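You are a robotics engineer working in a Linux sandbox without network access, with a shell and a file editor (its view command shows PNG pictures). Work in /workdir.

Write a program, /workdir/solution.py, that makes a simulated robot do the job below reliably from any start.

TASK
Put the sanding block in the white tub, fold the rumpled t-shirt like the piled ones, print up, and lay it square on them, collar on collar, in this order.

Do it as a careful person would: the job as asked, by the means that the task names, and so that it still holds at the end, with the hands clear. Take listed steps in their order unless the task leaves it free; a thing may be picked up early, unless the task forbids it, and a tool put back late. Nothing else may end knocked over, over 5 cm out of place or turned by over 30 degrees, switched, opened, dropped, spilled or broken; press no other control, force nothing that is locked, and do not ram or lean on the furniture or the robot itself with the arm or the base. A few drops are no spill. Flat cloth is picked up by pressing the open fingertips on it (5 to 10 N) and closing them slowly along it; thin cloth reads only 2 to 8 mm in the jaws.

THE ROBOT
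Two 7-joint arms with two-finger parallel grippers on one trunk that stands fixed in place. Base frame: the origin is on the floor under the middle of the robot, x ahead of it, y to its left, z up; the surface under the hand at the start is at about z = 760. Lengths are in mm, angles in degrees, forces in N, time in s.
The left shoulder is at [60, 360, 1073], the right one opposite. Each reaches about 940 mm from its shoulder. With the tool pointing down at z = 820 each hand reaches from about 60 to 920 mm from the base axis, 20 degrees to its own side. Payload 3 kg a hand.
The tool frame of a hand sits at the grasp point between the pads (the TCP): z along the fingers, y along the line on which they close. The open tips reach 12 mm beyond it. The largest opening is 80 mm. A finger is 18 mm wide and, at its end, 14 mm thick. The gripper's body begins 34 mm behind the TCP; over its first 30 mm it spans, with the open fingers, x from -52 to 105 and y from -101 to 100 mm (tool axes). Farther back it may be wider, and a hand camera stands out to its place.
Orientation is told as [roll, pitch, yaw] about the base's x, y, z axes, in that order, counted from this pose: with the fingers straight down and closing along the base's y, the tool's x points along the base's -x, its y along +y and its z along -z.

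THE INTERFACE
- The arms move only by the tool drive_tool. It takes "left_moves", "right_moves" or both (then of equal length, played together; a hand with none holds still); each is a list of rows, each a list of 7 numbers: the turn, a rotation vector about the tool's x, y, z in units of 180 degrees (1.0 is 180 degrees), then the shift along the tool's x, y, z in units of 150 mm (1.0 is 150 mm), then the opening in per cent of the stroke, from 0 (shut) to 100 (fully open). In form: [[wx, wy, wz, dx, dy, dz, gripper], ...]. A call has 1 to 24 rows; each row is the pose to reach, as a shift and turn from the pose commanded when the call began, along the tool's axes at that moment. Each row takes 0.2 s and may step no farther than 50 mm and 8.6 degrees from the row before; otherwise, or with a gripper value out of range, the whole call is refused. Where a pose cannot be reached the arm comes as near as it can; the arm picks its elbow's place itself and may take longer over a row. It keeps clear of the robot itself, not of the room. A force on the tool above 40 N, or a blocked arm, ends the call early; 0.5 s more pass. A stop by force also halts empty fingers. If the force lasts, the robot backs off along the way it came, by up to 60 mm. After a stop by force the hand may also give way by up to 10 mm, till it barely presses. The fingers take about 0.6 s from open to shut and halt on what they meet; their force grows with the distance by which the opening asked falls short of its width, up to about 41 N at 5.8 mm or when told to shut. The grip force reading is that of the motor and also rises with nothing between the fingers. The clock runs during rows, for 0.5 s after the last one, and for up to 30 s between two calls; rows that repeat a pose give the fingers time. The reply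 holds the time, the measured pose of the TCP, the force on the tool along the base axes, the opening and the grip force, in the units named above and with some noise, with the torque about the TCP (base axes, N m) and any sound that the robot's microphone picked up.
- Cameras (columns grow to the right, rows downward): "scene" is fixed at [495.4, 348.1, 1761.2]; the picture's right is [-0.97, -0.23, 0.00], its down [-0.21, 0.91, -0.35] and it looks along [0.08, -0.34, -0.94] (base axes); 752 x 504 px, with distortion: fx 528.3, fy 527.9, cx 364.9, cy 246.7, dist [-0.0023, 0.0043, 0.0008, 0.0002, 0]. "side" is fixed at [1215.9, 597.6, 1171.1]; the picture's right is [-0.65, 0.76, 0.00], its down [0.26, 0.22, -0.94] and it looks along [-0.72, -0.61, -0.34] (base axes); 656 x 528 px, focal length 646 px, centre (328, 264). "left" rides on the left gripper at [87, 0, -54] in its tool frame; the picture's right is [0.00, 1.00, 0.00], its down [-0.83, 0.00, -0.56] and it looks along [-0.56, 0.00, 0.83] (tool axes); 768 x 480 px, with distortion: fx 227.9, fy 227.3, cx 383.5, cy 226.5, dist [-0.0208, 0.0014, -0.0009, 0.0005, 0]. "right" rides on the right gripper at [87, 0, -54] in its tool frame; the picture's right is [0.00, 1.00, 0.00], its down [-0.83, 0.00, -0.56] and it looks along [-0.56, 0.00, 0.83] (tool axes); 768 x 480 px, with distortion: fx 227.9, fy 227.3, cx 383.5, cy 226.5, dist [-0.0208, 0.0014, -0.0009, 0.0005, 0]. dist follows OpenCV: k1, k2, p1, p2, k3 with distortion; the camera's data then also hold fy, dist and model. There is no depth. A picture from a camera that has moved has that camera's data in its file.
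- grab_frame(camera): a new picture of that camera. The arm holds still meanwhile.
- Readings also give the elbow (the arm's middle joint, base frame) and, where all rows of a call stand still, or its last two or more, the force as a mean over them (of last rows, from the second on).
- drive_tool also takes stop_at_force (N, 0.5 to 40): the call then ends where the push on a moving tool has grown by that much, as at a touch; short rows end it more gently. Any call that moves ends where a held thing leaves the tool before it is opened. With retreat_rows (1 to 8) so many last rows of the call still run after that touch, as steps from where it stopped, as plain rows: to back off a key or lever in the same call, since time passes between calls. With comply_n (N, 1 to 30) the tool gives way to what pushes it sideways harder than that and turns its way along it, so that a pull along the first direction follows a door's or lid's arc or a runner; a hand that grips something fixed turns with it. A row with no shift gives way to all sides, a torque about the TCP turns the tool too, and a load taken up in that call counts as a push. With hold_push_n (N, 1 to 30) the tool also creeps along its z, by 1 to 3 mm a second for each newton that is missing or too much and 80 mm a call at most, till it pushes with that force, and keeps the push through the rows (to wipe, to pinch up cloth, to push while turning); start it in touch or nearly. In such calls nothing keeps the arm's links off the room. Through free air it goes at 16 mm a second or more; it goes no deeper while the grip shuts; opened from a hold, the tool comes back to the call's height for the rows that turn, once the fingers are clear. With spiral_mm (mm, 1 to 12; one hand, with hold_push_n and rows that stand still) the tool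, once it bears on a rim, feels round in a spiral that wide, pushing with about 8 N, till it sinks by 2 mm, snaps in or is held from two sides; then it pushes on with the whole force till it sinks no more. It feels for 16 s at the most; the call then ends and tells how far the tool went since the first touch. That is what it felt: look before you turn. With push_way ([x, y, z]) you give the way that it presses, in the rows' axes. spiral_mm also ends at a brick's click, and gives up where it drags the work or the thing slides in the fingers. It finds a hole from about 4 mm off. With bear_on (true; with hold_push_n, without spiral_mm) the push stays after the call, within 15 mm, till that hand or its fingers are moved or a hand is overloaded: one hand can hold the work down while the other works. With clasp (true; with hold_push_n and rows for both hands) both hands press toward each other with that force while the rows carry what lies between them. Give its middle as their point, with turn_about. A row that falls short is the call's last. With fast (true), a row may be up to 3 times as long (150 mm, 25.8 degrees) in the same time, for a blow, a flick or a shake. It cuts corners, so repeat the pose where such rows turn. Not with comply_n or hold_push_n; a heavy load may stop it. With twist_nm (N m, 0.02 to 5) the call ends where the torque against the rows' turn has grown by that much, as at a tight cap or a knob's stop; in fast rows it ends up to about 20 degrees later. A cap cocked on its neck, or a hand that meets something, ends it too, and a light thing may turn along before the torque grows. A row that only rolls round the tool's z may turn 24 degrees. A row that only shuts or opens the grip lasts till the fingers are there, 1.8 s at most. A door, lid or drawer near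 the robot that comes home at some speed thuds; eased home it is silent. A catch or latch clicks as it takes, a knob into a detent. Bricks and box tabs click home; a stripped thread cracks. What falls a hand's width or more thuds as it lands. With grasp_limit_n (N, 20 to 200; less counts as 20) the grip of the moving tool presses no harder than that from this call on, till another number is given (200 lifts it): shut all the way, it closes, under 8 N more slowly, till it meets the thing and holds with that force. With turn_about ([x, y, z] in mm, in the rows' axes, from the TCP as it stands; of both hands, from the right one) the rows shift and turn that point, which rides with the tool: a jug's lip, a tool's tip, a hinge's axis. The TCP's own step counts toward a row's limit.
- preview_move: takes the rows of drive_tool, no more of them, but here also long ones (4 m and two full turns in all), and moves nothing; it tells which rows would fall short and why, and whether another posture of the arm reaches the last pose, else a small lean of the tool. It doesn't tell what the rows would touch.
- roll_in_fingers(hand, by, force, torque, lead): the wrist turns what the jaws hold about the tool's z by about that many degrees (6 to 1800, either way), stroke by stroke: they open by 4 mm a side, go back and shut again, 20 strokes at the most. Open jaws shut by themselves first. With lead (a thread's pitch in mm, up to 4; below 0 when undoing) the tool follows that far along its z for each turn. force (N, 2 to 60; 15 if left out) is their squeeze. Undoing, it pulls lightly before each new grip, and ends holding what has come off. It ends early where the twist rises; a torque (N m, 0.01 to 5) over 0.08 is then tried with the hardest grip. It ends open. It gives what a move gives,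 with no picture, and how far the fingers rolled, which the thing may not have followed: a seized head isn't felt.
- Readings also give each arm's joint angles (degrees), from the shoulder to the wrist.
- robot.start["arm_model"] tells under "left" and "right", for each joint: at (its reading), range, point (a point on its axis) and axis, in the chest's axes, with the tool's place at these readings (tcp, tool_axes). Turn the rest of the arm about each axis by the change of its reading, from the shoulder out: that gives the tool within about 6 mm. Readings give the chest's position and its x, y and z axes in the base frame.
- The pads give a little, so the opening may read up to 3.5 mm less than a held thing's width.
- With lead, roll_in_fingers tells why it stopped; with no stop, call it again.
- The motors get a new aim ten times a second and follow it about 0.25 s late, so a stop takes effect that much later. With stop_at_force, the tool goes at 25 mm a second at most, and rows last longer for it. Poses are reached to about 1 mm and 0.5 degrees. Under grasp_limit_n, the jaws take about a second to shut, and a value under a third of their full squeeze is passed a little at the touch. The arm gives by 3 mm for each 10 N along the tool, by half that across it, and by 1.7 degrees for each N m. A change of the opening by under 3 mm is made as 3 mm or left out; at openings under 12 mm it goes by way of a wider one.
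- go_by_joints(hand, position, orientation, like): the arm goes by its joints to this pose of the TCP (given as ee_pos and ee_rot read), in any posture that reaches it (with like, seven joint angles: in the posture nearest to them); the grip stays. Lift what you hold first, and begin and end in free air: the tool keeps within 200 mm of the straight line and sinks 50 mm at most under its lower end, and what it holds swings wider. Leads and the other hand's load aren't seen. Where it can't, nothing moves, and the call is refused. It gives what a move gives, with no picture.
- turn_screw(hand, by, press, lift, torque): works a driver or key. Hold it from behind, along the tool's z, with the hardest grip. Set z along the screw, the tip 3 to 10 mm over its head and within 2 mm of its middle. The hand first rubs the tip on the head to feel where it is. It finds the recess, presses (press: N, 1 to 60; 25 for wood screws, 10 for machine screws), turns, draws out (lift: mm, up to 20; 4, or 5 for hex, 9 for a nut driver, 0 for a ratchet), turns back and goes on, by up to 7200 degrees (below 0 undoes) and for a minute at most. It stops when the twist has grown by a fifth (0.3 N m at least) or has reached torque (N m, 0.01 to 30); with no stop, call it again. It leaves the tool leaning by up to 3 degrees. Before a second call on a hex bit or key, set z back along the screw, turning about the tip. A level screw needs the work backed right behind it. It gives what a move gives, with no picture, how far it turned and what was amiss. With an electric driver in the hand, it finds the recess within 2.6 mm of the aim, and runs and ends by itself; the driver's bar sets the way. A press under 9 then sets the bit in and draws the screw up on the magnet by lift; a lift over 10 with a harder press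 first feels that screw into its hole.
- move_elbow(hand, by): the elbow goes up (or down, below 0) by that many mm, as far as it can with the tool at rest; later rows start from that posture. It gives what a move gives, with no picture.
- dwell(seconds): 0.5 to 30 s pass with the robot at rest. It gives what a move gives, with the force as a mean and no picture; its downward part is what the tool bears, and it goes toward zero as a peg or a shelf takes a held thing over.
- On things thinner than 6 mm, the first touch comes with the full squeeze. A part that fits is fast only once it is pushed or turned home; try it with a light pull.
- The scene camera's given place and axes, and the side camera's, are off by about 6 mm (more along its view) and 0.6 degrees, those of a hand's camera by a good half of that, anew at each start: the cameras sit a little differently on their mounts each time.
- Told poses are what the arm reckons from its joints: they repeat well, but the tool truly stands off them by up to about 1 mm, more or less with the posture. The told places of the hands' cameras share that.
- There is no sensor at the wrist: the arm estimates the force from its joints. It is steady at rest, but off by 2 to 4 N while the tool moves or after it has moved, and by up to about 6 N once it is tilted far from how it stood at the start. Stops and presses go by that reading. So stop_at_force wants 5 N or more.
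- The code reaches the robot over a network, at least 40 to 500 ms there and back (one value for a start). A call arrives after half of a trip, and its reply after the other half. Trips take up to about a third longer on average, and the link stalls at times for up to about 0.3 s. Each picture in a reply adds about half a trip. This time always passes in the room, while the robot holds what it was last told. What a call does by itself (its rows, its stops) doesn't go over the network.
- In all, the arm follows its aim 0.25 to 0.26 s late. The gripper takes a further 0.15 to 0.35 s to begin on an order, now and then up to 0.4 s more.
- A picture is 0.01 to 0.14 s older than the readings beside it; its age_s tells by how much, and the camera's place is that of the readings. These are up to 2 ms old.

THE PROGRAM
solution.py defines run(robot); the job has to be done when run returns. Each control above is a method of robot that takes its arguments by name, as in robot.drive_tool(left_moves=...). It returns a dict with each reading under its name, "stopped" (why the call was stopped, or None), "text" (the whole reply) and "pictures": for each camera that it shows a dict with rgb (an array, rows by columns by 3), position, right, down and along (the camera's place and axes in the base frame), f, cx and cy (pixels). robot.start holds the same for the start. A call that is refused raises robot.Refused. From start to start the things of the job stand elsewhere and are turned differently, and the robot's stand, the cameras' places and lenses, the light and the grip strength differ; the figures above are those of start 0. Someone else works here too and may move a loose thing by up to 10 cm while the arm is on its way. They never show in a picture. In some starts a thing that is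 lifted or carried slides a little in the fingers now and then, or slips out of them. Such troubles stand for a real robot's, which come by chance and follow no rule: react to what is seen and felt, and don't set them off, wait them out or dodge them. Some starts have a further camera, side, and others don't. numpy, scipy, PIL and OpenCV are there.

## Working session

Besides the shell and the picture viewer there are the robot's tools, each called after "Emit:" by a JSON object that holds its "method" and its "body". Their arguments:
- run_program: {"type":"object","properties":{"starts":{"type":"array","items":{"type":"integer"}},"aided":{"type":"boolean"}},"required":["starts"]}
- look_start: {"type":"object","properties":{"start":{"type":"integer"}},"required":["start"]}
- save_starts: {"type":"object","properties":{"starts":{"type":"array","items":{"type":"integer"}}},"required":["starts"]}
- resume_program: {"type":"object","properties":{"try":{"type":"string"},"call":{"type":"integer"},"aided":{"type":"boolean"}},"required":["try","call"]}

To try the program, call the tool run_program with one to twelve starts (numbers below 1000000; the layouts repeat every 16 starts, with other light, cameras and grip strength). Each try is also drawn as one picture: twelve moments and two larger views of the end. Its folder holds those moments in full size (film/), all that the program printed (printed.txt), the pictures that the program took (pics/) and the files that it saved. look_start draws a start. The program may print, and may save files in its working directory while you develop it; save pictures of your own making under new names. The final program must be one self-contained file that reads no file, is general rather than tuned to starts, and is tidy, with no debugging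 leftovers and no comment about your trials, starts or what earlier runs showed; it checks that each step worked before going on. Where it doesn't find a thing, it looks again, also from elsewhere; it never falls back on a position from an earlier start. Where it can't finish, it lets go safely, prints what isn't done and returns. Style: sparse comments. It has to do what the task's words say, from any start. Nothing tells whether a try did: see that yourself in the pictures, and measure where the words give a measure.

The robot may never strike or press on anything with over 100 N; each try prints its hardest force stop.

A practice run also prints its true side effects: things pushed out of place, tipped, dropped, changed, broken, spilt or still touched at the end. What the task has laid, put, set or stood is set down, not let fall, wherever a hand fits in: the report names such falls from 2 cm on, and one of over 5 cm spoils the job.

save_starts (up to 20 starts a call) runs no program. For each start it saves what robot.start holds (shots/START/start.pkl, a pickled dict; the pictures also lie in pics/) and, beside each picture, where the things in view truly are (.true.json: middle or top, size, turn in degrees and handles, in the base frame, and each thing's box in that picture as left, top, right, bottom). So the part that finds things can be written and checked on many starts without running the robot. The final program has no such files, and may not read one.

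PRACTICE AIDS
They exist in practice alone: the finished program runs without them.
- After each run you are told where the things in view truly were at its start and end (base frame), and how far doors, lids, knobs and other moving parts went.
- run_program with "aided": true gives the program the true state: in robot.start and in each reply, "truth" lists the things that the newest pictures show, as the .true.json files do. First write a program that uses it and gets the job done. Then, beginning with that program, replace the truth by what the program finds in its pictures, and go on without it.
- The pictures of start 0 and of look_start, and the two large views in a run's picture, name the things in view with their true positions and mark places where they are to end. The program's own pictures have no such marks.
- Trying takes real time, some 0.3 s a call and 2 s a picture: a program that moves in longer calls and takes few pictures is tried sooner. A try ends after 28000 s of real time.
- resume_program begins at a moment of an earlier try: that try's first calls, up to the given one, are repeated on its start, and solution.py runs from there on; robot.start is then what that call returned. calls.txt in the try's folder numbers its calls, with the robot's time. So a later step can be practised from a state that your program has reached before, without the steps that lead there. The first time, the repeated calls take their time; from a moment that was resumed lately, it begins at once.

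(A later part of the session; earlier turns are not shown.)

```bash
cd /workdir && cat src/d_job.py | tail -n +301
```

```text
        self.note("shift", *shifts.values())  #DEV
        if any(shift is None for shift in shifts.values()):
            raise Trouble("the shirt has moved")
        self.picked = {h: changed(s, xy=s[:2] + shifts[h]) for h, s in goals.items()}
        inward = {h: toward_cloth(views[h], s[:2], wishes[h].floor) for h, s in self.picked.items()}
        empty = self.picked
        for more, up, push in ((0, 10, 7), (8, 6, 9), (16, 6, 9)):
            ready = {h: changed(s, xy=s[:2] + more * inward[h], up=up, opening=s[6] + more) for h, s in empty.items()}
            arms.move({h: changed(arms.at[h], opening=s[6]) for h, s in ready.items()}, ready, step=25)
            still = {h: arms.at[h] for h in empty}
            arms.go(*[still] * 3, {h: changed(s, opening=0) for h, s in still.items()}, hold_push_n=push)
            self.status("pinched")  #DEV
            empty = {h: s for h, s in self.picked.items() if not self.holds(h)}
            if not empty:
                return legs, shifts
            arms.move({h: changed(arms.at[h], up=12) for h in empty})
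        raise Trouble("a pinch took no cloth")

    def carry(self, legs, step):
        """Follows the legs with pinched cloth, and makes sure that it came along."""
        self.follow(*legs, step=step)
        if any(self.arms.width(h) < 0.8 for h in legs[0]):
            raise Trouble("the cloth slipped from a hand")

    def drag(self, xy, floor=TABLE):
        """Lifts the shirt by one place and drags it down to the left, across the middle of the table."""
        room = self.room
        h, first = ("left", 330) if xy[1] > -60 else ("right", 170)
        path = ((first, 470), (first, 400), (540, 30))
        legs, _ = self.pinch({h: Wish(xy, 90, 90, 50, floor=floor)}, lambda h, s: [changed(s, z=TABLE + 380, opening=0)] + [
            state((room.near + 200, room.right + y), TABLE + z, s[3], 0) for y, z in path])
        self.follow(*legs, step=35)
        self.let_go()

    def spread(self, outline, tips):
        """Lifts the shirt by two tips, the first in the left hand, pulls them apart and drags it down flat."""
        arms, room = self.arms, self.room
        tips = dict(zip(HANDS, tips))
        grips = {h: grip_point(outline, tips[h], 17) for h in HANDS}

        def held(h, x, z, span):
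            return state((room.near + x, room.right + 410 + SIDE[h] * span / 2), TABLE + z, 0, 0)

        span = max(gap(*tips.values()), 290)
        legs, _ = self.pinch({h: Wish(xy, angle_of(out), 90, 42) for h, (xy, out) in grips.items()},
                             lambda h, s: [changed(s, up=120, opening=0), held(h, 200, 440, span)])
        self.carry(legs[:1], 35)
        self.carry(legs[1:], 35)
        stopped = arms.go({h: held(h, 200, 440, 560) for h in HANDS}, stop_at_force=7)
        span = gap(arms.at["left"][:2], arms.at["right"][:2]) - 20
        self.status("taut %.0f %s" % (span + 20, (stopped or "")[30:60]))  #DEV
        path = ((200, 440), (400, 340), (420, 300), (390, 250), (120, 30))
        self.follow(*[{h: held(h, x, z, span) for h in HANDS} for x, z in path], step=35)
        self.let_go()

    def hang_by_hem(self, outline, hem, flip):
        """Lifts the shirt by the corners of its hem and drags it down flat, collar toward the robot."""
        room, frame = self.room, hem_frame(hem)
        facing = -1 if flip else 1
        points = {h: frame.at(15, facing * SIDE[h] * (gap(*hem) / 2 - 12)) for h in HANDS}
        span = np.clip(gap(*points.values()), 262, 282)
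        y = min(room.tub[0][1] - TUB[0] / 2 - 268, room.pile[0][1] - 385)
        x = np.clip(705, room.near + 385, room.near + 408)

        def onward(h, s):
            turn = s[3] - wrap(frame.heading + 180 * flip)
            path = ((280, 480), (370, 470), (370, 430), (335, 370), (80, 70), (0, 20))
            from_tub = leaning((0, 1), 16 * (h == "left"))
            return [changed(s, up=40, opening=0), changed(s, xy=s[:2] + 60 * frame.u, up=190, opening=0)] + [
                state((x - back, y + SIDE[h] * span / 2), TABLE + z, turn, 0, from_tub * (z < 100)) for back, z in path]

        legs, _ = self.pinch({h: Wish(points[h], frame.heading + 90, 90, 30) for h in HANDS}, onward, outline)
        self.carry(legs[:2], 30)
        self.follow(*legs[2:], step=30)
        self.let_go()

    def lay_out(self, near=None):
        """Spreads the shirt out face down; returns its frame and outline."""
        hangs, spreads, blocked = 0, 0, False
        for _ in range(ROUNDS):
            view, outline = self.shirt(near)
            near = None
            hem = find_hem(view, outline)
            frame = hem and hem_frame(hem)
            whole = hem and frame.of(outline)[0].max() > 340
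            face_up = whole and (view.berries(TABLE + 5) & inside(outline)).sum() * CELL ** 2 > 500
            flat = whole and hangs and not face_up and lies_flat(outline, hem)
            if flat and self.room.clearance(state(flat.at(25, gap(*hem) / 2 - 8), TIP, flat.heading, 26)) < 5:
                flat = None
            self.note("lay_out", hem, frame and frame.heading, "up" if face_up else "", "FLAT" if flat else "")  #DEV
            if flat:
                return flat, outline
            try:
                if blocked:
                    self.drag(middle_of(outline))
                    hangs = spreads = 0
                elif not hem or hangs >= 2 and not whole:
                    self.spread(outline, tips_of(outline, far=spreads % 4 > 0))
                    hangs, spreads = 0, spreads + 1
                elif face_up and abs(wrap(frame.heading)) < 55:
                    self.spread(outline, (sleeve_tip(outline, frame, -1), hem[0]))
                    hangs = 0
                elif hangs >= 2:
                    self.spread(outline, [sleeve_tip(outline, frame, side) for side in (1, -1)])
                    hangs = 0
                else:
                    self.hang_by_hem(outline, hem, bool(face_up or abs(wrap(frame.heading)) > 110))
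                    hangs, spreads = hangs + 1, 0
                blocked = False
            except Trouble as trouble:
                print("spreading:", trouble)
                log("trouble:", trouble)  #DEV
                blocked = isinstance(trouble, Blocked) and not blocked
                self.free_hands()
        raise Trouble("the shirt could not be spread out")

    # Folding

    def fold(self, flaps, brush, outline):
        """Pinches each hand's flap and takes it over an arch to its end."""
        def onward(h, s):
            flap = flaps[h]
            return arch(s, state(flap.end, TABLE + flap.height, s[3], 0, flap.lean), 0.42 * gap(flap.end, s[:2]), flap.sway)

        legs, shifts = self.pinch({h: flap.wish for h, flap in flaps.items()}, onward, outline)
        self.follow(*[{h: changed(s, xy=s[:2] + shifts[h]) for h, s in leg.items()} for leg in legs], step=24)
        self.status("folded")  #DEV
        self.let_go(brush)

    def fold_side(self, frame, outline, side):
        """Folds one side onto the back, then whatever of it still lies out; returns the new outline."""
        own, other = HANDS[::side]
        edge = edge_of(outline, frame, side, 25, 405)
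        body, brush = np.median(edge[4:10]), -20 * side * frame.v
        lines = max(75, min(edge[0], body) - 67), body - 42
        flaps = side_flaps(outline, frame, side, *lines, slant=0.55)
        self.note("edge", edge, frame.of(find_neck(outline, frame)))  #DEV
        for attempt in range(4):
            try:
                try:
                    if SINGLE: raise Blocked()  #DEV
                    self.fold(dict(zip((own, other), flaps)), brush, outline)
                except Blocked:
                    self.fold({own: flaps[-1]}, brush, outline)
            except Trouble as trouble:
                if attempt == 0:
                    raise
                print("folding:", trouble)
                self.free_hands()
            _, outline = self.shirt()
            edge = edge_of(outline, frame, side, 25, 405)
            self.note("edge", edge, frame.of(find_neck(outline, frame)))  #DEV
            flaps = side_flaps(outline, frame, side, *lines)
            if not flaps:
                break
        if flaps or edge[:-1].min() < 58 or edge.max() > 122:
            raise Trouble("a side did not fold straight")
        return outline

    def fold_hem(self, frame, outline):
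        """Folds the lower half of the strip onto the upper one."""
        u, v = frame.of(outline)
        corners = {h: edge_of(outline, frame, SIDE[h], 20, 20)[0] for h in HANDS}
        for depth, span in ((12, 120), (12, 134), (24, 134), (36, 134)):
            inset, flaps = min(16, (sum(corners.values()) - span) / 2), {}
            for h in HANDS:
                out = SIDE[h] * (corners[h] - inset)
                first = u[np.abs(v - out) < 8].min() + depth
                flaps[h] = Flap(Wish(frame.at(first, out), frame.heading, 45, 36, leaning(frame.u, 4)),
                                frame.at(u.max() - 80 - first, out), 50, leaning(-frame.v, 15 * (h == "left")))
            with suppress(Blocked):
                return self.fold(flaps, 8 * frame.u, outline)
        raise Trouble("the hem is out of reach")

    def pat(self, spots, floor, heading, opening):
        """Presses the cloth flat with the fingertips."""
        paths = []
        for h, turn in itertools.product(HANDS, (0, 90, -90)):
            states = [reaching(h, state(xy, floor + 12, heading + turn, opening), level=True) for xy in spots]
            if all(s is not None for s in states):
                paths.append((max(np.linalg.norm(s[4:6]) - SIDE[h] * s[1] / 30 for s in states) + abs(turn) / 10, h, states))
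        with suppress(Blocked):
            legs = self.approach([{h: s} for s in states] for _, h, states in sorted(paths, key=lambda p: p[0]))
            stopped = self.arms.go(*[{h: changed(s, up=up)} for leg in legs for h, s in leg.items() for up in (36, 36, 0, 0, 36)], step=48)
            self.status("patted %s" % stopped)  #DEV
            self.follow({h: changed(self.arms.at[h], up=40) for h in legs[0]})

    def fold_shirt(self, frame, outline):
        """Folds the flat shirt; returns the outline of the packet."""
        for side in (-1, 1):
            outline = self.fold_side(frame, outline, side)
        self.pat([frame.at(u, 0) for u in (360, 325, 290, 255)], TABLE + 8, frame.heading, 72)
        self.fold_hem(frame, outline)
        _, outline = self.shirt(frame.at(300, 0), TABLE + 15)
        u, _ = frame.of(outline)
        edges = np.array([edge_of(outline, frame, side, u.min() + 20, u.max() - 35) for side in (1, -1)])
        width, bulge = np.median(edges, axis=1).sum(), max(map(bulge_of, edges))
        self.note("packet", u.min(), np.ptp(u), edges); tshirt(self)  #DEV
        if not (198 < np.ptp(u) < 250 and 165 < width < 214 and bulge < 13):
            raise Trouble("the folded shirt is out of shape")
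        return outline

    # Stacking

    def stack(self, frame, outline):
        """Lifts the folded shirt by its closed end, drags it down onto the pile and checks how it lies."""
        room = self.room
        above = room.pile[0]
        before = self.overhead(above, 340, ["left"])
        room.pile = find_pile(before, np.linalg.norm(GRID - above, axis=2) < 260) or room.pile
        self.note("pile", room.pile)  #DEV
        u, v = frame.of(outline)
        sides = v[u < u.min() + 70].max(), v[u < u.min() + 70].min()
        middle, half = np.mean(sides), (sides[0] - sides[1]) / 2 - 22
        ends = {h: u[np.abs(v - middle - SIDE[h] * half) < 8].min() for h in HANDS}
        pile = Frame(Frame(*room.pile).at(-9, -5), room.pile[1] - 2.5)
        last = 38 - (u.max() - np.mean([*ends.values()])) / 2

        def onward(h, s):
            turn = s[3] + wrap(pile.heading - frame.heading)
            lift = [state(s[:2] + d * frame.u, TABLE + z, s[3], 0) for d, z in ((10, 80), (50, 170), (80, 250), (80, 320))]
            return lift + [state(pile.at(-d, SIDE[h] * half), TABLE + PILE[2] + z, turn, 0)
                           for d, z in ((112, 275), (112, 195), (50, 170), (last + 45, 110), (last, 32))]

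        wishes = {h: Wish(frame.at(ends[h] + 12, middle + SIDE[h] * half), frame.heading, 30, 48, leaning(frame.u, 5)) for h in HANDS}
        legs, _ = self.pinch(wishes, onward, outline)
        self.carry(legs[:1], 30)
        self.carry(legs[1:5], 30)
        self.arms.raise_elbow("left")
        self.stacked = True
        self.follow(*legs[5:], step=30)
        self.status("laid")  #DEV
        self.let_go(18 * pile.u, 32)
        spots = [pile.at(u, v * (-1) ** k) for k, u in enumerate((90, 50, 10, -30)) for v in (44, -44)]
        self.pat(spots, TABLE + PILE[2] + 10, pile.heading, 30)
        self.inspect(before)

    def inspect(self, before):
        """Checks from above each side that the shirt lies square on the pile with nothing sticking out."""
        pile = Frame(Frame(*self.room.pile).at(-8, 0), self.room.pile[1])
        near = np.linalg.norm(GRID - pile.origin, axis=2) < 190
        for side in (1, -1):
            view = self.overhead(pile.at(0, 95 * side), 340, ["left"])
            found = blobs(morph(view.cloth(TABLE + PILE[2] + 8) & near, cv2.MORPH_OPEN, 6), 20000)
            shift = print_shift(before, view, self.room.pile)
            if not found or shift is None:
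                raise Trouble("the print does not show on top of the pile")
            edge = edge_of(found[0], pile, side, -90, 90)
            ends = np.abs(pile.of(found[0])[0]).max()
            self.note("on pile", shift, ends, edge); tshirt(self)  #DEV
            if (np.abs(np.add(shift, (22, 0, 0))) > (26, 26, 10)).any() or ends > 136 or edge.max() > 119 or bulge_of(edge) > 10:
                log("not square")  #DEV
                if not LAX: raise Trouble("the shirt does not lie square on the pile")

    def put_shirt(self, view):
        room = self.room
        found = blobs(view.cloth(TABLE + 20) & room.top() & (GRID[..., 1] < room.pile[0][1] - 110), 10000)
        near = found[0].mean(0) if found else None
        for _ in range(4):
            try:
                if self.stacked:
                    self.drag(room.pile[0] - [30, 40], TABLE + PILE[2] + 8)
                    self.stacked = False
                frame, outline = self.lay_out(near)
                return self.stack(frame, self.fold_shirt(frame, outline))
            except Trouble as trouble:
                print("shirt:", trouble)
                log("TROUBLE", trouble)  #DEV
                if STOP: raise  #DEV
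                self.free_hands()
                near = None
        raise Trouble("the shirt could not be folded and stacked neatly")
```

```bash
cd /workdir && cat src/a_base.py src/c_arm.py src/c_plan.py
```

```text
"""Put the sanding block in the tub, then fold the t-shirt and lay it on the pile.

Lengths are in mm and angles in degrees, in the base frame. The state of a hand is
[x, y, z, yaw, lean about x, lean about y, opening].
"""
import heapq
import itertools
from collections import namedtuple
from contextlib import suppress

import cv2
import numpy as np
from scipy.spatial.transform import Rotation

HANDS = ("left", "right")
SIDE = {"left": 1, "right": -1}
SHOULDER = {h: np.array([60.0, 360.0 * SIDE[h], 1073.0]) for h in HANDS}
DOWN = np.diag([-1.0, 1.0, -1.0])

TABLE = 760.0
TIP = TABLE + 12  # height of the TCP when the fingertips touch the table
CRUISE = TABLE + 150

BLOCK = (85.0, 55.0, 29.0)
TUB = (300.0, 230.0, 80.0)
PILE = (205.0, 178.0, 51.0)
LEVEL = np.zeros(2)
ROUNDS = 24  # moves allowed for spreading the shirt out


def log(*words, **options):  #DEV
    with open("dev.txt", "a") as f: print(*words, file=f, **options)  #DEV


class Trouble(Exception):
    """A step did not go as planned; it may be tried again."""


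class Blocked(Trouble):
    """A move was not begun because there is no room for it."""


def unit(v):
    return np.asarray(v, float) / max(np.linalg.norm(v), 1e-9)


def way(angle):
    return np.array([np.cos(np.radians(angle)), np.sin(np.radians(angle))])


def angle_of(v):
    return float(np.degrees(np.arctan2(v[1], v[0])))


def across(v):
    return np.array([-v[1], v[0]])


def wrap(angle, period=360.0):
    return (angle + period / 2) % period - period / 2


def gap(a, b):
    return float(np.linalg.norm(np.subtract(a, b)))


def state(xy, z, yaw, opening, lean=(0.0, 0.0)):
    return np.array([xy[0], xy[1], z, yaw, lean[0], lean[1], opening], float)


def changed(s, xy=None, z=None, opening=None, up=0.0):
    s = s.copy()
    s[:2] = s[:2] if xy is None else xy
    s[2] = (s[2] if z is None else z) + up
    s[6] = s[6] if opening is None else opening
    return s


def leaning(direction, degrees):
    """The lean that swings the fingertips toward a horizontal direction."""
    return -across(unit(direction[:2])) * degrees


def axes(s):
    lean, yaw = (cv2.Rodrigues(np.radians(turn))[0] for turn in ([s[4], s[5], 0.0], [0.0, 0.0, s[3]]))
    return lean @ yaw @ DOWN


def rectangle(centre, yaw, length, width):
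    u = way(yaw)
    signs = ((1, 1), (-1, 1), (-1, -1), (1, -1))
    return np.array([centre + a * length / 2 * u + b * width / 2 * across(u) for a, b in signs])


class Frame:
    """Places on a shirt: u runs from the origin against the heading, v across it to the left."""

    def __init__(self, origin, heading):
        self.origin, self.heading = origin, heading
        self.u, self.v = -way(heading), across(way(heading))

    def at(self, u, v):
        return self.origin + u * self.u + v * self.v

    def of(self, points):
        return (points - self.origin) @ self.u, (points - self.origin) @ self.v


def arch(a, b, rise, sway=(0.0, 0.0)):
    """States that lead from a to b over an arch, with an extra lean at its top."""
    top = state((0, 0), rise, 0, 0, sway)
    return [changed(a + (b - a) * (1 - np.cos(t)) / 2 + top * np.sin(t), opening=0) for t in np.linspace(0, np.pi, 11)[1:]]


def cut(start, legs, step, repeat=True):
    """Cuts legs, each {hand: state}, into rows that are short enough."""
    now = {h: start[h] for leg in legs for h in leg}
    rows = []
    for leg in legs:
        goal = {**now, **leg}
        n = int(repeat or any(gap(goal[h], now[h]) > 2 for h in now))
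        for h in now:
            d = goal[h] - now[h]
            turn = max(np.linalg.norm(d[3:6]), np.degrees(np.linalg.norm(cv2.Rodrigues(axes(now[h]).T @ axes(goal[h]))[0])))
            n = max(n, int(np.ceil(max(np.linalg.norm(d[:3]) / step, turn / 7.5))))
        for k in range(1, n + 1):
            rows.append({h: changed(now[h] + (goal[h] - now[h]) * k / n, opening=goal[h][6]) for h in now})
        now = goal
    return rows


class Arms:
    """Drives the hands through lists of states and keeps the latest readings."""

    def __init__(self, robot):
        self.robot = robot
        self.last = robot.start
        self.at = {h: state((0, 0), 0, 0, self.width(h)) for h in HANDS}
        self.tint = {}
        self.linkage = {h: Linkage(robot.start, h) for h in HANDS}
        self.take(robot.start)

    def take(self, reply):
        self.last = reply
        for h in HANDS:
            turn = Rotation.from_euler("xyz", reply[h + "_ee_rot"], degrees=True)
            up = turn.apply([0.0, 0.0, 1.0])
            lean = across(unit(up[:2])) * np.degrees(np.arccos(np.clip(up[2], -1, 1)))
            rest = Rotation.from_rotvec([*lean, 0.0], degrees=True).inv() * turn
            old = self.at[h]
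            yaw = old[3] + wrap(angle_of(rest.apply([1.0, 0.0, 0.0])) - old[3])
            self.at[h] = np.array([*reply[h + "_ee_pos"], yaw, *lean, old[6]])

    def width(self, h):
        return self.last[h + "_width"]

    def joints(self, h):
        return np.radians(self.last[h + "_joint angles"])

    def swivel(self, h, joints):
        """Swings an elbow toward the posture given, with the hand in place, if the robot finds a way."""
        with suppress(self.robot.Refused):
            self.take(self.robot.go_by_joints(hand=h, position=self.last[h + "_ee_pos"], orientation=self.last[h + "_ee_rot"],
                                              like=np.degrees(joints).tolist()))

    def raise_elbow(self, h):
        with suppress(self.robot.Refused):
            self.take(self.robot.move_elbow(hand=h, by=300))

    def go(self, *legs, step=45.0, **options):
        """Returns why the robot stopped early, or None."""
        rows = cut(self.at, legs, step)
        while rows:
            part, moves = rows[:20], {}
            for h in part[0]:
                p, frame = self.at[h][:3], axes(self.at[h])
                moves[h + "_moves"] = [
                    [*(Rotation.from_matrix(frame.T @ axes(r[h])).as_rotvec() / np.pi).tolist(),
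                     *(frame.T @ (r[h][:3] - p) / 150).tolist(), float(np.clip(r[h][6] / 0.8, 0, 100))]
                    for r in part]
            try:
                reply = self.robot.drive_tool(**moves, **options)
            except self.robot.Refused as refusal:
                return str(refusal)
            self.at.update(part[-1])
            self.take(reply)
            if reply["stopped"]:
                return reply["stopped"]
            if "hold_push_n" not in options and any(gap(self.at[h][:3], s[:3]) > 20 for h, s in part[-1].items()):
                log("SHORT", [s.round().tolist() for s in part[-1].values()], [l for l in reply["text"].split("\n") if "reach" in l])  #DEV
                return "a hand fell short of its goal"
            rows = cut(self.at, rows[20:], step + 1)
        return None

    def move(self, *legs, **options):
        stopped = self.go(*legs, **options)
        if stopped:
            raise Trouble(f"a move was stopped: {stopped}")

    def look(self, h):
        picture = self.robot.grab_frame(camera=h)["pictures"][h]
        view = View(picture, self.at[h], self.width(h), self.tint.get(h))
        self.tint[h] = view.tint
        return view


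# The arms' joints, followed the way the robot moves them, to foresee where elbows and forearms go.

RADII = np.array([145, 125] + [62] * 2 + [58] * 6 + [35] * 4 + [52] * 2 + [50] * 4 + [33] * 3)


class Linkage:
    def __init__(self, start, h):
        model, chest = start["arm_model"][h], np.array(start["chest position"])
        self.home = np.radians(model["at"])
        self.limits = np.radians(model["range"]).T
        self.axis = np.array([unit(a) for a in model["axis"]])
        self.point, self.tcp = np.array(model["point"]) + chest, np.array(model["tcp"]) + chest
        self.tool = Rotation.from_matrix(np.transpose(model["tool_axes"])).as_matrix()

    def pose(self, q):
        """The TCP, the tool's axes, and each joint's axis and a point on it."""
        turn, shift, axis, point = np.eye(3), np.zeros(3), [], []
        for a, p, angle in zip(self.axis, self.point, q - self.home):
            axis.append(turn @ a)
            point.append(turn @ p + shift)
            turn = turn @ cv2.Rodrigues(a * angle)[0]
            shift = point[-1] - turn @ p
        return turn @ self.tcp + shift, turn @ self.tool, np.array(axis), np.array(point)

    def follow(self, q, s, free=1.0):
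        """The joints after a short step to a state."""
        goal = axes(s)
        for _ in range(2):
            tcp, tool, axis, point = self.pose(q)
            jacobian = np.vstack([np.cross(axis, tcp - point).T / 1000, axis.T]) * free
            error = np.r_[(s[:3] - tcp) / 1000, cv2.Rodrigues(goal @ tool.T)[0][:, 0]]
            q = q + jacobian.T @ np.linalg.solve(jacobian @ jacobian.T + 1e-5 * np.eye(6), error)
        return q

    def posture(self, s, roll):
        """The joints for a state, with the elbow up and the upper arm rolled by that much."""
        q, first = self.home.copy(), state(self.tcp, self.tcp[2], 0, 0)
        for k in np.r_[np.linspace(0.1, 1, 10), 1]:
            q[2] = self.home[2] + k * (np.radians(roll) - self.home[2])
            q = self.follow(q, first + k * (s - first), np.arange(7) != 2)
        return q

    def balls(self, q):
        """Centres of the balls, of the RADII, that cover the arm and its hand."""
        tcp, tool, axis, point = self.pose(q)
        shoulder, upper, elbow, wrist = point[[0, 2, 3, 4]]
        fore = axis[4] * np.sign(axis[4] @ (wrist - elbow))
        return np.array([shoulder, shoulder - [0, 0, 130]]
                        + [shoulder + (upper - shoulder) * t for t in (0.4, 0.7)]
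                        + [elbow + axis[3] * d for d in (-58, 0, 58)]
                        + [wrist - fore * d for d in (320, 260, 210)]
                        + [wrist - fore * d + axis[5] * 80 for d in (200, 150, 100, 50)]
                        + [wrist + axis[5] * d for d in (0, 75)]
                        + [tcp - tool[:, 2] * d for d in (130, 180, 230, 260)]
                        + [tcp + tool @ p for p in ((0, 69, -80), (0, -69, -80), (75, 0, -72))])

    def track(self, q, states):
        """The joints at each of these states, from those at the first."""
        track = [q]
        for before, s in zip(states, states[1:]):
            track.append(self.follow(track[-1], s) if gap(before, s) else track[-1])
        return np.array(track)

    def course(self, states, wall, present=None):
        """The posture in which to begin these states (None for the present one), and the balls along them."""
        options = []
        for roll in [None] * (present is not None) + [0, 10, -10, 22, -22, 40, -40]:
            track = self.track(present if roll is None else self.posture(states[0], roll), states)
            balls = np.array([self.balls(q) for q in track])
            beyond = np.degrees(np.maximum(self.limits[0] - track, track - self.limits[1])).max()
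            faults = (np.degrees(np.abs(track)[:, 2].max()) - 28, 3 * (beyond + 4), 3 * (wall + 24 - (balls[..., 1] - RADII).min()))
            cost = np.maximum(faults, 0).sum() + 8 * (roll is not None)
            options.append((cost, None if roll is None else track[0], balls))
            if cost <= 8:
                break
        return min(options, key=lambda o: o[0])[1:]


# Planning. The robot keeps clear only of its own arms, so every path is checked here.

GRIPPER = (((-33, 33), (-102, 102), (-130, -34)),  # body
           ((-53, 108), (-30, 30), (-100, -42)),  # camera and plug
           ((-55, 55), (-55, 55), (-300, -130)))  # wrist

Wish = namedtuple("Wish", "xy closing slack opening lean floor", defaults=(LEVEL, TABLE))


def skin(box, spacing=22):
    ticks = [np.linspace(lo, hi, 2 + int((hi - lo) / spacing)) for lo, hi in box]
    points = np.array(list(itertools.product(*ticks)))
    return points[(points[:, :, None] == np.array(box)).any((1, 2))]


SKIN = np.vstack([skin(box) for box in GRIPPER])


def distance_to_box(points, box):
    low, high = np.array(box, float).T
    out = np.maximum(low - points, points - high)
    return (np.linalg.norm(np.maximum(out, 0), axis=1) + np.minimum(out.max(1), 0)).min()


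def between_hands(a, b):
    if gap(a[:2], b[:2]) > 330:
        return 100.0
    points = (a[:3] + SKIN @ axes(a).T - b[:3]) @ axes(b)
    return min(distance_to_box(points, box) for box in GRIPPER)


def stretch(h, s):
    """How far the arm's wrist is from its shoulder."""
    z = axes(s)[:, 2]
    wrist = s[:3] - 207 * z - SHOULDER[h]
    return gap(wrist, 88 * unit(wrist - (wrist @ z) * z))


def crowded(h, s):
    """Whether the wrist is too near the other arm's shoulder."""
    return gap(s[:3] - 200 * axes(s)[:, 2], SHOULDER[h] * [1, -1, 1]) < 243


def twist(h, s):
    """How far the hand is turned outward from the line of its arm."""
    return SIDE[h] * (s[3] - angle_of(s[:3] - 207 * axes(s)[:, 2] - SHOULDER[h]))


def reaching(h, s, level=False):
    """The nearest state in reach, or None; with level the yaw stays and both tips stay at one height."""
    out = unit(s[:2] - SHOULDER[h][:2]) if stretch(h, s) > 450 else way(180)
    if crowded(h, s):
        out = out + way(180)
    if level:
        out = way(s[3]) * np.sign(way(s[3]) @ out)
    for degrees in range(0, 50 if level else 62, 2):
        leant = s.copy()
        leant[4:6] += leaning(out, degrees)
        if 245 < stretch(h, leant) < 709 and not crowded(h, leant):
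            excess = twist(h, leant) - np.clip(twist(h, leant), -192, 104)
            leant[3] -= SIDE[h] * excess
            return None if level and excess else leant
    return None


def eased(start, legs, step):
    """The legs as short steps, each brought into reach; None if that cannot be done."""
    rows = [{h: reaching(h, s) for h, s in row.items()} for row in cut(start, legs, step, repeat=False)]
    return None if any(s is None for row in rows for s in row.values()) else rows


def aloft(at):
    """Legs that take the hands up over everything on the table, and apart if they are close."""
    farther = max(HANDS, key=lambda h: at[h][0]) if abs(at["left"][0] - at["right"][0]) > 150 else None
    high = {h: changed(s, z=max(s[2], CRUISE + 80 * (h == farther))) for h, s in at.items()}
    if between_hands(*high.values()) < min(20, between_hands(*at.values())):
        high = {h: changed(s, up=max(high[k][2] - at[k][2] for k in HANDS)) for h, s in at.items()}
    spread = unit(at["left"][:2] - at["right"][:2]) * max(0, 70 - between_hands(*high.values())) * 0.6
    return [high, {h: changed(s, xy=s[:2] + SIDE[h] * spread) for h, s in high.items()}]


def yaws(h, wanted, slack=0, step=15):
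    """Yaws that the wrist may take, with how far each is from closing the wanted way."""
    turns = [wrap(wanted, 180) + half + d for half in (-360, -180, 0, 180, 360) for d in range(-slack, slack + 1, step)]
    return [(yaw, abs(wrap(yaw - wanted, 180))) for yaw in turns if -250 < SIDE[h] * yaw < 130]


class Room:
    """Where the table, the tub and the pile are."""

    def __init__(self, table, tub, pile, linkage):
        self.near, self.right, self.back = table
        self.wall = self.right - 26
        self.tub, self.pile, self.linkage = tub, pile, linkage

    def solids(self, hollow):
        x, y = TUB[0] / 2, TUB[1] / 2
        high = (0, TABLE + TUB[2])
        walls = [((-x, x), (-y, -y + 6), high), ((-x, x), (y - 6, y), high), ((-x, -x + 6), (-y, y), high), ((x - 6, x), (-y, y), high)]
        yield from ((*self.tub, box) for box in (walls if hollow else [((-x - 6, x + 6), (-y - 6, y + 6), high)]))
        yield *self.pile, ((-110, 115), (-98, 98), (0, TABLE + PILE[2]))
        yield np.zeros(2), 0, ((self.back - 12, 2000), (-2000, self.right + 510), (0, TABLE + 255))  # drying box
        yield np.zeros(2), 0, ((self.back - 48, 2000), (self.right + 140, self.right + 275), (0, TABLE + 200))  # its handle
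        yield np.zeros(2), 0, ((-1000, 2000), (-2000, self.wall), (0, 3000))

    def clearance(self, s, hollow=False):
        points = s[:3] + SKIN @ axes(s).T
        least = points[:, 2].min() - TABLE
        for centre, yaw, box in self.solids(hollow):
            flat = (points[:, :2] - centre) @ np.array([way(yaw), across(way(yaw))]).T
            least = min(least, distance_to_box(np.column_stack([flat, points[:, 2]]), box))
        return least

    def risk(self, h, path, hollow=False):
        """Zero for a path of one hand with room to spare, infinite for one that cannot be taken."""
        rows = eased({h: path[0]}, [{h: s} for s in path], 45)
        if rows is None:
            return np.inf
        least = 20.0
        for row in [{h: path[0]}, *rows]:
            least = min(least, self.clearance(row[h], hollow))
            if least < 4:
                return np.inf
        return 3 * (20 - least)

    def margin(self, start, legs):
        """How far the arms can stay from each other and from the wall along the legs."""
        rows = eased(start, legs, 45)
        if rows is None:
            return -np.inf
        rows = [start] + [{**start, **row} for row in rows]
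        hands = min(between_hands(row["left"], row["right"]) for row in rows) - 6
        if hands < 0:
            return hands
        left, right = (self.linkage[h].course([row[h] for row in rows], self.wall)[1] for h in HANDS)
        apart = np.linalg.norm(left[:, :, None] - right[:, None], axis=3) - RADII - RADII[:, None]
        return min(hands, apart.min() + 20, (right[..., 1] - RADII).min() - self.wall - 4)

    def pinches(self, h, wish, onward):
        """Safe (cost, path) pairs for one hand, each starting with a pinch."""
        options = []
        for yaw, off in yaws(h, wish.closing - 90, wish.slack):
            for extra in (0, 12, -12):
                s = state(wish.xy, wish.floor + 12, yaw, wish.opening, leaning(way(yaw), extra) + wish.lean)
                if (s := reaching(h, s, level=True)) is not None:
                    options.append((off / 3 + abs(yaw) / 30 + np.linalg.norm(s[4:6]), s))
        found = []
        for cost, s in sorted(options, key=lambda o: o[0]):
            path = [s] + onward(h, s)
            if (risk := self.risk(h, path)) < np.inf:
                found.append((cost + risk + self.risk(h, path[:1]), path))
            if len(found) == 12:
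                break
        return found

    def plans(self, wishes, onward):
        """Legs that begin with the pinches wished for, best first."""
        choices = itertools.product(*(self.pinches(h, wish, onward) for h, wish in wishes.items()))
        queue = sorted((sum(c[0] for c in choice), k, len(wishes) == 1, [dict(zip(wishes, leg)) for leg in zip(*(c[1] for c in choice))])
                       for k, choice in enumerate(choices))
        while queue:
            cost, k, checked, legs = heapq.heappop(queue)
            if checked:
                yield legs
            elif (margin := self.margin(legs[0], legs)) > 3:
                heapq.heappush(queue, (cost + 2 * max(0, 20 - margin), k, True, legs))

    def top(self):
        """The part of the table on which the shirt can lie, with a margin over the edge."""
        x, y = GRID[..., 0], GRID[..., 1]
        return (x > self.near - 90) & (x < self.back + 20) & (y > self.right - 20) & (y < self.pile[0][1] + 200)
```

```bash
cd /workdir && cat src/b_vis.py
```

```text
# Seeing. Pictures are mapped onto horizontal planes, in a grid whose rows run along x.

CELL = 2.0
ORIGIN = np.array([100.0, -760.0])
GRID = ORIGIN + CELL * np.indices((500, 720)).transpose(1, 2, 0)


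def to_mm(pixels):
    return ORIGIN + CELL * np.asarray(pixels, float).reshape(-1, 2)[:, ::-1]


def to_pixels(points):
    return ((np.asarray(points, float) - ORIGIN) / CELL)[..., ::-1]


def sample(layer, points):
    uv = to_pixels(np.reshape(points, (-1, 1, 2))).astype(np.float32)
    values = cv2.remap(layer.astype(np.float32), uv[..., 0], uv[..., 1], cv2.INTER_LINEAR)
    return values.reshape(np.shape(points)[:-1])


def filled(points):
    mask = np.zeros(GRID.shape[:2], np.uint8)
    hull = cv2.convexHull(np.round(to_pixels(points) * 16).astype(np.int32))
    return cv2.fillConvexPoly(mask, hull, 1, cv2.LINE_8, 4) > 0


def morph(mask, operation, diameter):
    n = 2 * int(diameter / CELL / 2) + 1
    return cv2.morphologyEx(mask.astype(np.uint8), operation, cv2.getStructuringElement(cv2.MORPH_ELLIPSE, (n, n))) > 0


def blobs(mask, least):
    """Outlines of the patches of at least that area, largest first."""
    found = cv2.findContours(mask.astype(np.uint8), cv2.RETR_EXTERNAL, cv2.CHAIN_APPROX_NONE)[0]
    return sorted((o for o in map(to_mm, found) if area(o) >= least), key=area, reverse=True)


def area(outline):
    return cv2.contourArea(outline.astype(np.float32))


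def inside(outline):
    mask = np.zeros(GRID.shape[:2], np.uint8)
    return cv2.fillPoly(mask, [np.round(to_pixels(outline)).astype(np.int32)], 1) > 0


def bounding(outline):
    """Centre, yaw of the long side, length and width of the smallest rectangle."""
    centre, (a, b), yaw = cv2.minAreaRect(outline.astype(np.float32))
    return np.array(centre), yaw + 90 * (b > a), max(a, b), min(a, b)


def corners_of(box):
    return np.array(list(itertools.product(*box)), float)


class View:
    """A picture of a hand camera, with its colours measured against the tablecloth."""

    def __init__(self, picture, hand, opening, tint=None):
        self.picture = picture
        self.eye = np.asarray(picture["position"], float)
        rgb = cv2.GaussianBlur(picture["rgb"].astype(np.float32), (0, 0), 0.6) + 6
        seen = np.ones(rgb.shape[:2], np.uint8)
        own = [((-55, 36), (-104, 104), (-45, -32))]
        for side in (1, -1):
            own.append(((-13, 13), side * (opening / 2 + np.array([-3, 22])), (-15, 15)))
            own.append(((-16, 18), side * (opening / 2 + np.array([2, 42])), (-40, -12)))
        for box in own:
            uv = self.project(hand[:3] + corners_of(box) @ axes(hand).T, bent=False)
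            cv2.fillConvexPoly(seen, cv2.convexHull(uv.astype(np.int32)), 0)
        red, yellow = np.log(rgb[..., 0] / rgb[..., 1]), np.log(rgb[..., 1] / rgb[..., 2])
        self.image = np.dstack([red, yellow, rgb[..., :2].max(-1), seen])
        self.planes = {}
        red, yellow, light, seen = self.plane(TABLE)
        pale = seen & (np.abs(yellow) < 0.3) & (np.abs(red) < 0.3) & (GRID[..., 1] > -450) & (GRID[..., 0] < 750)
        pale &= (light > 0.6 * np.percentile(light[pale], 95)) & (light < 252)
        self.tint = tint or (np.median(red[pale]), np.median(yellow[pale]))
        self.image = (self.image - [*self.tint, 0, 0]) / [1, 1, np.median(light[pale]), 1]
        self.planes = {}

    def project(self, points, bent=True):
        c = self.picture
        d = points - self.eye
        depth = np.maximum(d @ c["along"], 1.0)
        x, y = d @ c["right"] / depth, d @ c["down"] / depth
        if bent:
            k1, k2, p1, p2, k3 = c.get("dist", np.zeros(5))
            r2 = np.minimum(x * x + y * y, 5.0)
            k = 1 + r2 * (k1 + r2 * (k2 + r2 * k3))
            x, y = x * k + 2 * p1 * x * y + p2 * (r2 + 2 * x * x), y * k + p1 * (r2 + 2 * y * y) + 2 * p2 * x * y
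        return np.stack([c["cx"] + c["f"] * x, c["cy"] + c.get("fy", c["f"]) * y], -1)

    def plane(self, z):
        """Redness, yellowness, brightness and visibility of the plane at height z."""
        if z not in self.planes:
            uv = self.project(np.dstack([GRID, np.full(GRID.shape[:2], z)])).clip(-1e4, 1e4).astype(np.float32)
            top = cv2.remap(self.image.astype(np.float32), uv[..., 0], uv[..., 1], cv2.INTER_LINEAR)
            self.planes[z] = top[..., 0], top[..., 1], top[..., 2], top[..., 3] > 0.99
        return self.planes[z]

    def cloth(self, z):
        red, yellow, light, seen = self.plane(z)
        plain = seen & (yellow > 0.4) & (yellow > 1.5 * red) & (light > 0.2)
        printed = (yellow > 0.25) | (red > 0.25)
        return plain | printed & morph(plain, cv2.MORPH_CLOSE, 50)

    def berries(self, z):
        red, yellow, light, seen = self.plane(z)
        return seen & (red > 0.36) & (red > 0.75 * yellow) & (light > 0.4)

    def shadow(self, outline, z_low, z_high, z):
        """Where an upright prism appears on the plane at height z."""
        return np.vstack([self.eye[:2] + (outline - self.eye[:2]) * (self.eye[2] - z) / (self.eye[2] - h)
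                          for h in (z_low, z_high)])

    def fit_box(self, mask, known, size, centre, yaw, taper=0.0):
        """Fits a box that stands on the table to a mask at the height of its top."""
        top = TABLE + size[2]
        gain = np.where(mask, 1, -1) * known

        def covered(q):
            foot = rectangle(q[:2], q[2], size[0] - taper, size[1] - taper)
            return filled(np.vstack([rectangle(q[:2], q[2], *size[:2]), self.shadow(foot, TABLE, TABLE, top)]))

        best = np.array([*centre, yaw])
        score = gain[covered(best)].sum()
        for step in (16, 8, 4, 2, 1):
            better = True
            while better:
                better = False
                for move in np.vstack([np.eye(3), -np.eye(3)]) * [1, 1, 100 / size[0]] * step:
                    new = gain[covered(best + move)].sum()
                    if new > score:
                        best, score, better = best + move, new, True
        model = covered(best) & known
        match = (model & mask).sum() / max((model | mask & known).sum(), 1)
        return best[:2], best[2], match * min(1.0, known[covered(best)].mean() / 0.6)


def find_table(view):
    """The table's near edge, its right end and the front of what stands at its back."""
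    _, _, light, seen = view.plane(TABLE)
    light = np.ma.array(light, mask=~seen)
    x, y = GRID[:, 0, 0], GRID[0, :, 1]

    def rise(profile, places):
        jump = (profile[8:] - profile[:-8]).filled(0)
        k = np.convolve(jump, np.hanning(7), "same").argmax()
        return places[k + 4] if jump[k] > 0.12 else None

    near = rise(np.ma.median(light[x < 560][:, np.abs(y) < 350], axis=1), x)
    if near is None:
        return None
    right = rise(np.ma.median(light[(x > near + 20) & (x < near + 280)][:, y < -350], axis=0), y)
    if right is None:
        return None
    dark = morph(light.filled(1) < 0.42, cv2.MORPH_OPEN, 6) & (GRID[..., 0] > near + 350)
    dark = dark[:, (y > right + 100) & (y < right + 600)]
    if dark.any(0).sum() < 20:
        return None
    return near, right, np.percentile(x[dark.argmax(0)][dark.any(0)], 25)


def find_tub(view, region):
    """Centre and yaw of the tub, which is whiter than the tablecloth."""
    red, yellow, light, seen = view.plane(TABLE + TUB[2])
    known = seen & (red < 0.3) & (yellow < 0.4)
    fits = []
    for level in (0.075, 0.055, 0.1):
        white = known & region & (cv2.GaussianBlur(red, (0, 0), 2) > level) & (yellow < 0.2) & (light > 0.35)
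        white = morph(morph(morph(white, cv2.MORPH_OPEN, 14), cv2.MORPH_CLOSE, 14), cv2.MORPH_OPEN, 50)
        for outline in blobs(white, 25000)[:4]:
            centre, yaw, length, _ = bounding(outline)
            if length < 480:
                fits += [view.fit_box(inside(outline), known, TUB, centre, yaw + turn, 30) for turn in (0, 90)]
        if any(f[2] > 0.92 for f in fits):
            break
    best = max(fits, key=lambda f: f[2], default=None)
    if best: log("tubfit %.2f" % best[2], end=" ")  #DEV
    return best[:2] if best and best[2] > 0.82 else None


def find_pile(view, region):
    """Centre of the pile and the direction of its collars."""
    z = TABLE + PILE[2]
    fits = []
    for outline in blobs(morph(view.cloth(z) & region, cv2.MORPH_OPEN, 14), 25000):
        berries = view.berries(z) & inside(outline)
        centre, yaw, length, width = bounding(outline)
        if berries.sum() * CELL ** 2 > 300 and area(outline) > 0.8 * length * width:
            fit = max((view.fit_box(inside(outline), view.plane(z)[3], PILE, centre, yaw + turn, 16) for turn in (0, 90)),
                      key=lambda f: f[2])
            away = (fit[0] - GRID[berries].mean(0)) @ way(fit[1])
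            fits.append((fit[0], wrap(fit[1] + 180 * (away < 0)), fit[2]))
    best = max(fits, key=lambda f: f[2], default=None)
    return best[:2] if best and best[2] > 0.85 else None


def find_block(view, region):
    """Centre, yaw and size of the block as it lies, flat or on its side."""
    fits = []
    for size in (BLOCK, (BLOCK[0], BLOCK[2], BLOCK[1])):
        red, yellow, light, seen = view.plane(TABLE + size[2])
        red, yellow = cv2.GaussianBlur(red, (0, 0), 1), cv2.GaussianBlur(yellow, (0, 0), 1)
        cork = seen & (red > 0.15) & (yellow > 0.13) & (yellow < 1.7 * red) & (light > 0.15)
        for outline in blobs(morph(cork, cv2.MORPH_OPEN, 12), 1500):
            centre, yaw, length, _ = bounding(outline)
            if length < 150 and region[inside(outline)].mean() > 0.5 and np.median(red[inside(outline)]) > 0.23:
                fit = max((view.fit_box(inside(outline), seen, size, centre, yaw + turn) for turn in (0, 90)),
                          key=lambda f: f[2])
                fits.append((fit[0], fit[1], size, fit[2] - 0.08 * (size != BLOCK)))
    best = max(fits, key=lambda f: f[3], default=None)
    return best[:3] if best and best[3] > 0.68 else None


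def find_shirt(view, region, z):
    """Outline of the shirt, or None unless all of it is in view."""
    found = blobs(morph(view.cloth(z) & region, cv2.MORPH_OPEN, 4), 12000)
    if not found or sample(~view.plane(z)[3], found[0]).mean() > 0.01:
        return None
    return found[0]


def tips_of(outline, far):
    """The two points farthest apart, left one first; with far, the one farthest ahead and its opposite."""
    hull = cv2.convexHull(outline.astype(np.float32))[:, 0].astype(float)
    spans = np.linalg.norm(hull[:, None] - hull, axis=2)
    i = hull[:, 0].argmax() if far else spans.max(1).argmax()
    return sorted((hull[i], hull[spans[i].argmax()]), key=lambda p: -p[1])


def middle_of(outline):
    depth = cv2.distanceTransform(inside(outline).astype(np.uint8), cv2.DIST_L2, 3)
    return GRID[np.unravel_index(depth.argmax(), depth.shape)]


def grip_point(outline, tip, depth):
    """A point that far inside the cloth from a tip, and the direction in which the tip points."""
    near = GRID[inside(outline) & (np.linalg.norm(GRID - tip, axis=2) < 2 * depth + 6)]
    out = unit(tip - near.mean(0))
    return tip - depth * out, out


def fit_line(points):
    vx, vy, x, y = cv2.fitLine(points.astype(np.float32), cv2.DIST_HUBER, 0, 0.01, 0.01)[:, 0].astype(float)
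    return np.array([x, y]), np.array([vx, vy])


def crossing(a, b):
    (p, u), (q, v) = a, b
    return p + u * ((q - p) @ across(v)) / (u @ across(v))


def even(outline, spacing=3.0):
    """The outline at even steps, counter-clockwise."""
    ring = np.vstack([outline, outline[:1]])
    if cv2.contourArea(outline.astype(np.float32), True) < 0:
        ring = ring[::-1]
    run = np.r_[0, np.cumsum(np.linalg.norm(np.diff(ring, axis=0), axis=1))]
    at = np.arange(0, run[-1], spacing)
    return np.stack([np.interp(at, run, ring[:, k]) for k in (0, 1)], 1)


def find_hem(view, outline):
    """The corners of the hem: the ends of a straight, stitched edge with square ends."""
    ring = even(outline)
    n = len(ring)
    light = np.log(view.plane(TABLE + 5)[2] + 0.05)
    before, after = ring - np.roll(ring, 10, 0), np.roll(ring, -10, 0) - ring
    bend = wrap(np.degrees(np.arctan2(after[:, 1], after[:, 0]) - np.arctan2(before[:, 1], before[:, 0])))
    peaks = [i for i in range(n) if bend[i] > 30 and bend[i] >= bend[np.arange(i - 6, i + 7) % n].max()]
    best = None
    for i, j in itertools.permutations(peaks, 2):
        a, b = ring[i], ring[j]
        count = (j - i) % n
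        if not 225 < gap(a, b) < 335 or count * 3 > 1.3 * gap(a, b):
            continue
        edge = ring[(i + np.arange(count)) % n]
        inward = across(unit(b - a))
        bow = np.abs((edge - a) @ inward).max()
        slant = [abs(wrap(angle_of(ring[k % n] - c) - angle_of(inward))) for k, c in ((i - 28, a), (j + 28, b))]
        profile = np.array([np.median(sample(light, edge[6:-6] + inward * d)) for d in range(5, 28, 2)])
        stitch = np.median(profile) - profile[1:7].min()
        cost = bow / 12 + sum(slant) / 35 + abs(gap(a, b) - 303) / 35 - min(stitch, 0.1) / 0.05
        if best is None or cost < best[0]:
            best = cost, a, b
    if best: log("hemcost %.1f" % best[0], end=" ")  #DEV
    return best[1:] if best and best[0] < 3.0 else None


def hem_frame(hem):
    return Frame((hem[0] + hem[1]) / 2, angle_of(hem[1] - hem[0]) - 90)


def find_neck(outline, frame):
    """The point midway between the tips of the collar."""
    u, v = frame.of(outline)
    middle = np.median(v[u > u.max() - 30])
    tips = []
    for side in (1, -1):
        half = (side * (v - middle) > 12) & (side * (v - middle) < 85)
        if not half.any():
            return frame.at(u.max(), middle)
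        tips.append(outline[half & (u > u[half].max() - 2.5)].mean(0))
    return np.mean(tips, 0)


def edge_of(outline, frame, side, first, last):
    """How far out the cloth reaches on one side, at steps of 20 along the frame."""
    u, v = frame.of(outline)
    return np.array([(side * v[np.abs(u - at) < 10]).max(initial=-1000) for at in np.arange(first, last + 1, 20)])


def bulge_of(edge):
    """How far an edge stands out from the straight line that fits it."""
    steps = np.arange(len(edge))
    return (edge - np.polyval(np.polyfit(steps, edge, 1), steps)).max()


def lies_flat(outline, hem):
    """The frame through the middles of hem and neck, if the shirt lies spread out."""
    frame = hem_frame(hem)
    neck = find_neck(outline, frame)
    square, frame = frame.heading, Frame(frame.origin, angle_of(frame.origin - neck))
    body = np.array([edge_of(outline, frame, side, 30, 210) for side in (1, -1)])
    shoulders = np.array([edge_of(outline, frame, side, 290, 350) for side in (1, -1)])
    log("flat? len %.0f skew %.0f body %.0f..%.0f sh %.0f" % (gap(neck, frame.origin), wrap(square - frame.heading), body.min(), body.max(), shoulders.min()), end=" ")  #DEV
    if 408 < gap(neck, frame.origin) < 455 and abs(wrap(square - frame.heading)) < 5:
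        if 136 < body.min() and body.max() < 176 and shoulders.min() > 135:
            return frame
    return None


def sleeve_of(outline, frame, side, slant):
    """How far along and how far out a sleeve reaches; the slant favours its upper end."""
    u, v = frame.of(outline)
    score = np.where(u > 200, side * v + slant * u, 0)
    return np.array([u, side * v])[:, score > score.max() - 3].mean(1)


def sleeve_tip(outline, frame, side):
    u, v = sleeve_of(outline, frame, side, 0.3)
    return frame.at(u, side * v)


def find_shift(view, xy, floor, outline):
    """How far the cloth around a place lies from its outline, or None if it is not there."""
    cloth, seen = view.cloth(floor + 5), view.plane(floor + 5)[3]
    near = seen & (np.linalg.norm(GRID - xy, axis=2) < (8 if outline is None else 45))
    if outline is None or not near.any():
        return None if near.any() and cloth[near].mean() < 0.3 else np.zeros(2)
    expected, (rows, columns) = inside(outline), np.nonzero(near)
    wrong, *shift = min(((cloth[near] != expected[rows - a, columns - b]).mean() + 0.006 * np.hypot(a, b), a, b)
                        for a, b in itertools.product(range(-7, 8), repeat=2))
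    log("w%.2f" % wrong, end=" ")  #DEV
    return 0.65 * CELL * np.array(shift) if wrong < 0.2 else None


def toward_cloth(view, xy, floor):
    near = view.cloth(floor + 5) & (np.linalg.norm(GRID - xy, axis=2) < 45)
    return unit(GRID[near].mean(0) - xy) if near.any() else np.zeros(2)


def print_shift(before, after, pile):
    """How far along and across, and how much turned, the print on top lies from the pile's own."""
    def print_of(view, height, turn, border):
        frame = Frame(pile[0], pile[1] + turn)
        u, v = np.meshgrid(np.arange(-50 - border, 71 + border, CELL), np.arange(-76 - border, 77 + border, CELL), indexing="ij")
        return cv2.GaussianBlur(sample(view.berries(TABLE + height), frame.at(u[..., None], v[..., None])), (0, 0), 3)

    pattern = print_of(before, PILE[2], 0, 0)
    fits = [(cv2.minMaxLoc(cv2.matchTemplate(print_of(after, PILE[2] + 24, turn, 40), pattern, cv2.TM_CCOEFF_NORMED)), turn)
            for turn in range(-18, 19, 3)]
    (_, match, _, (column, row)), turn = max(fits, key=lambda f: f[0][1])
    log("match %.2f" % match, end=" ")  #DEV
    return (CELL * row - 40, CELL * column - 40, turn) if match > 0.55 else None
```

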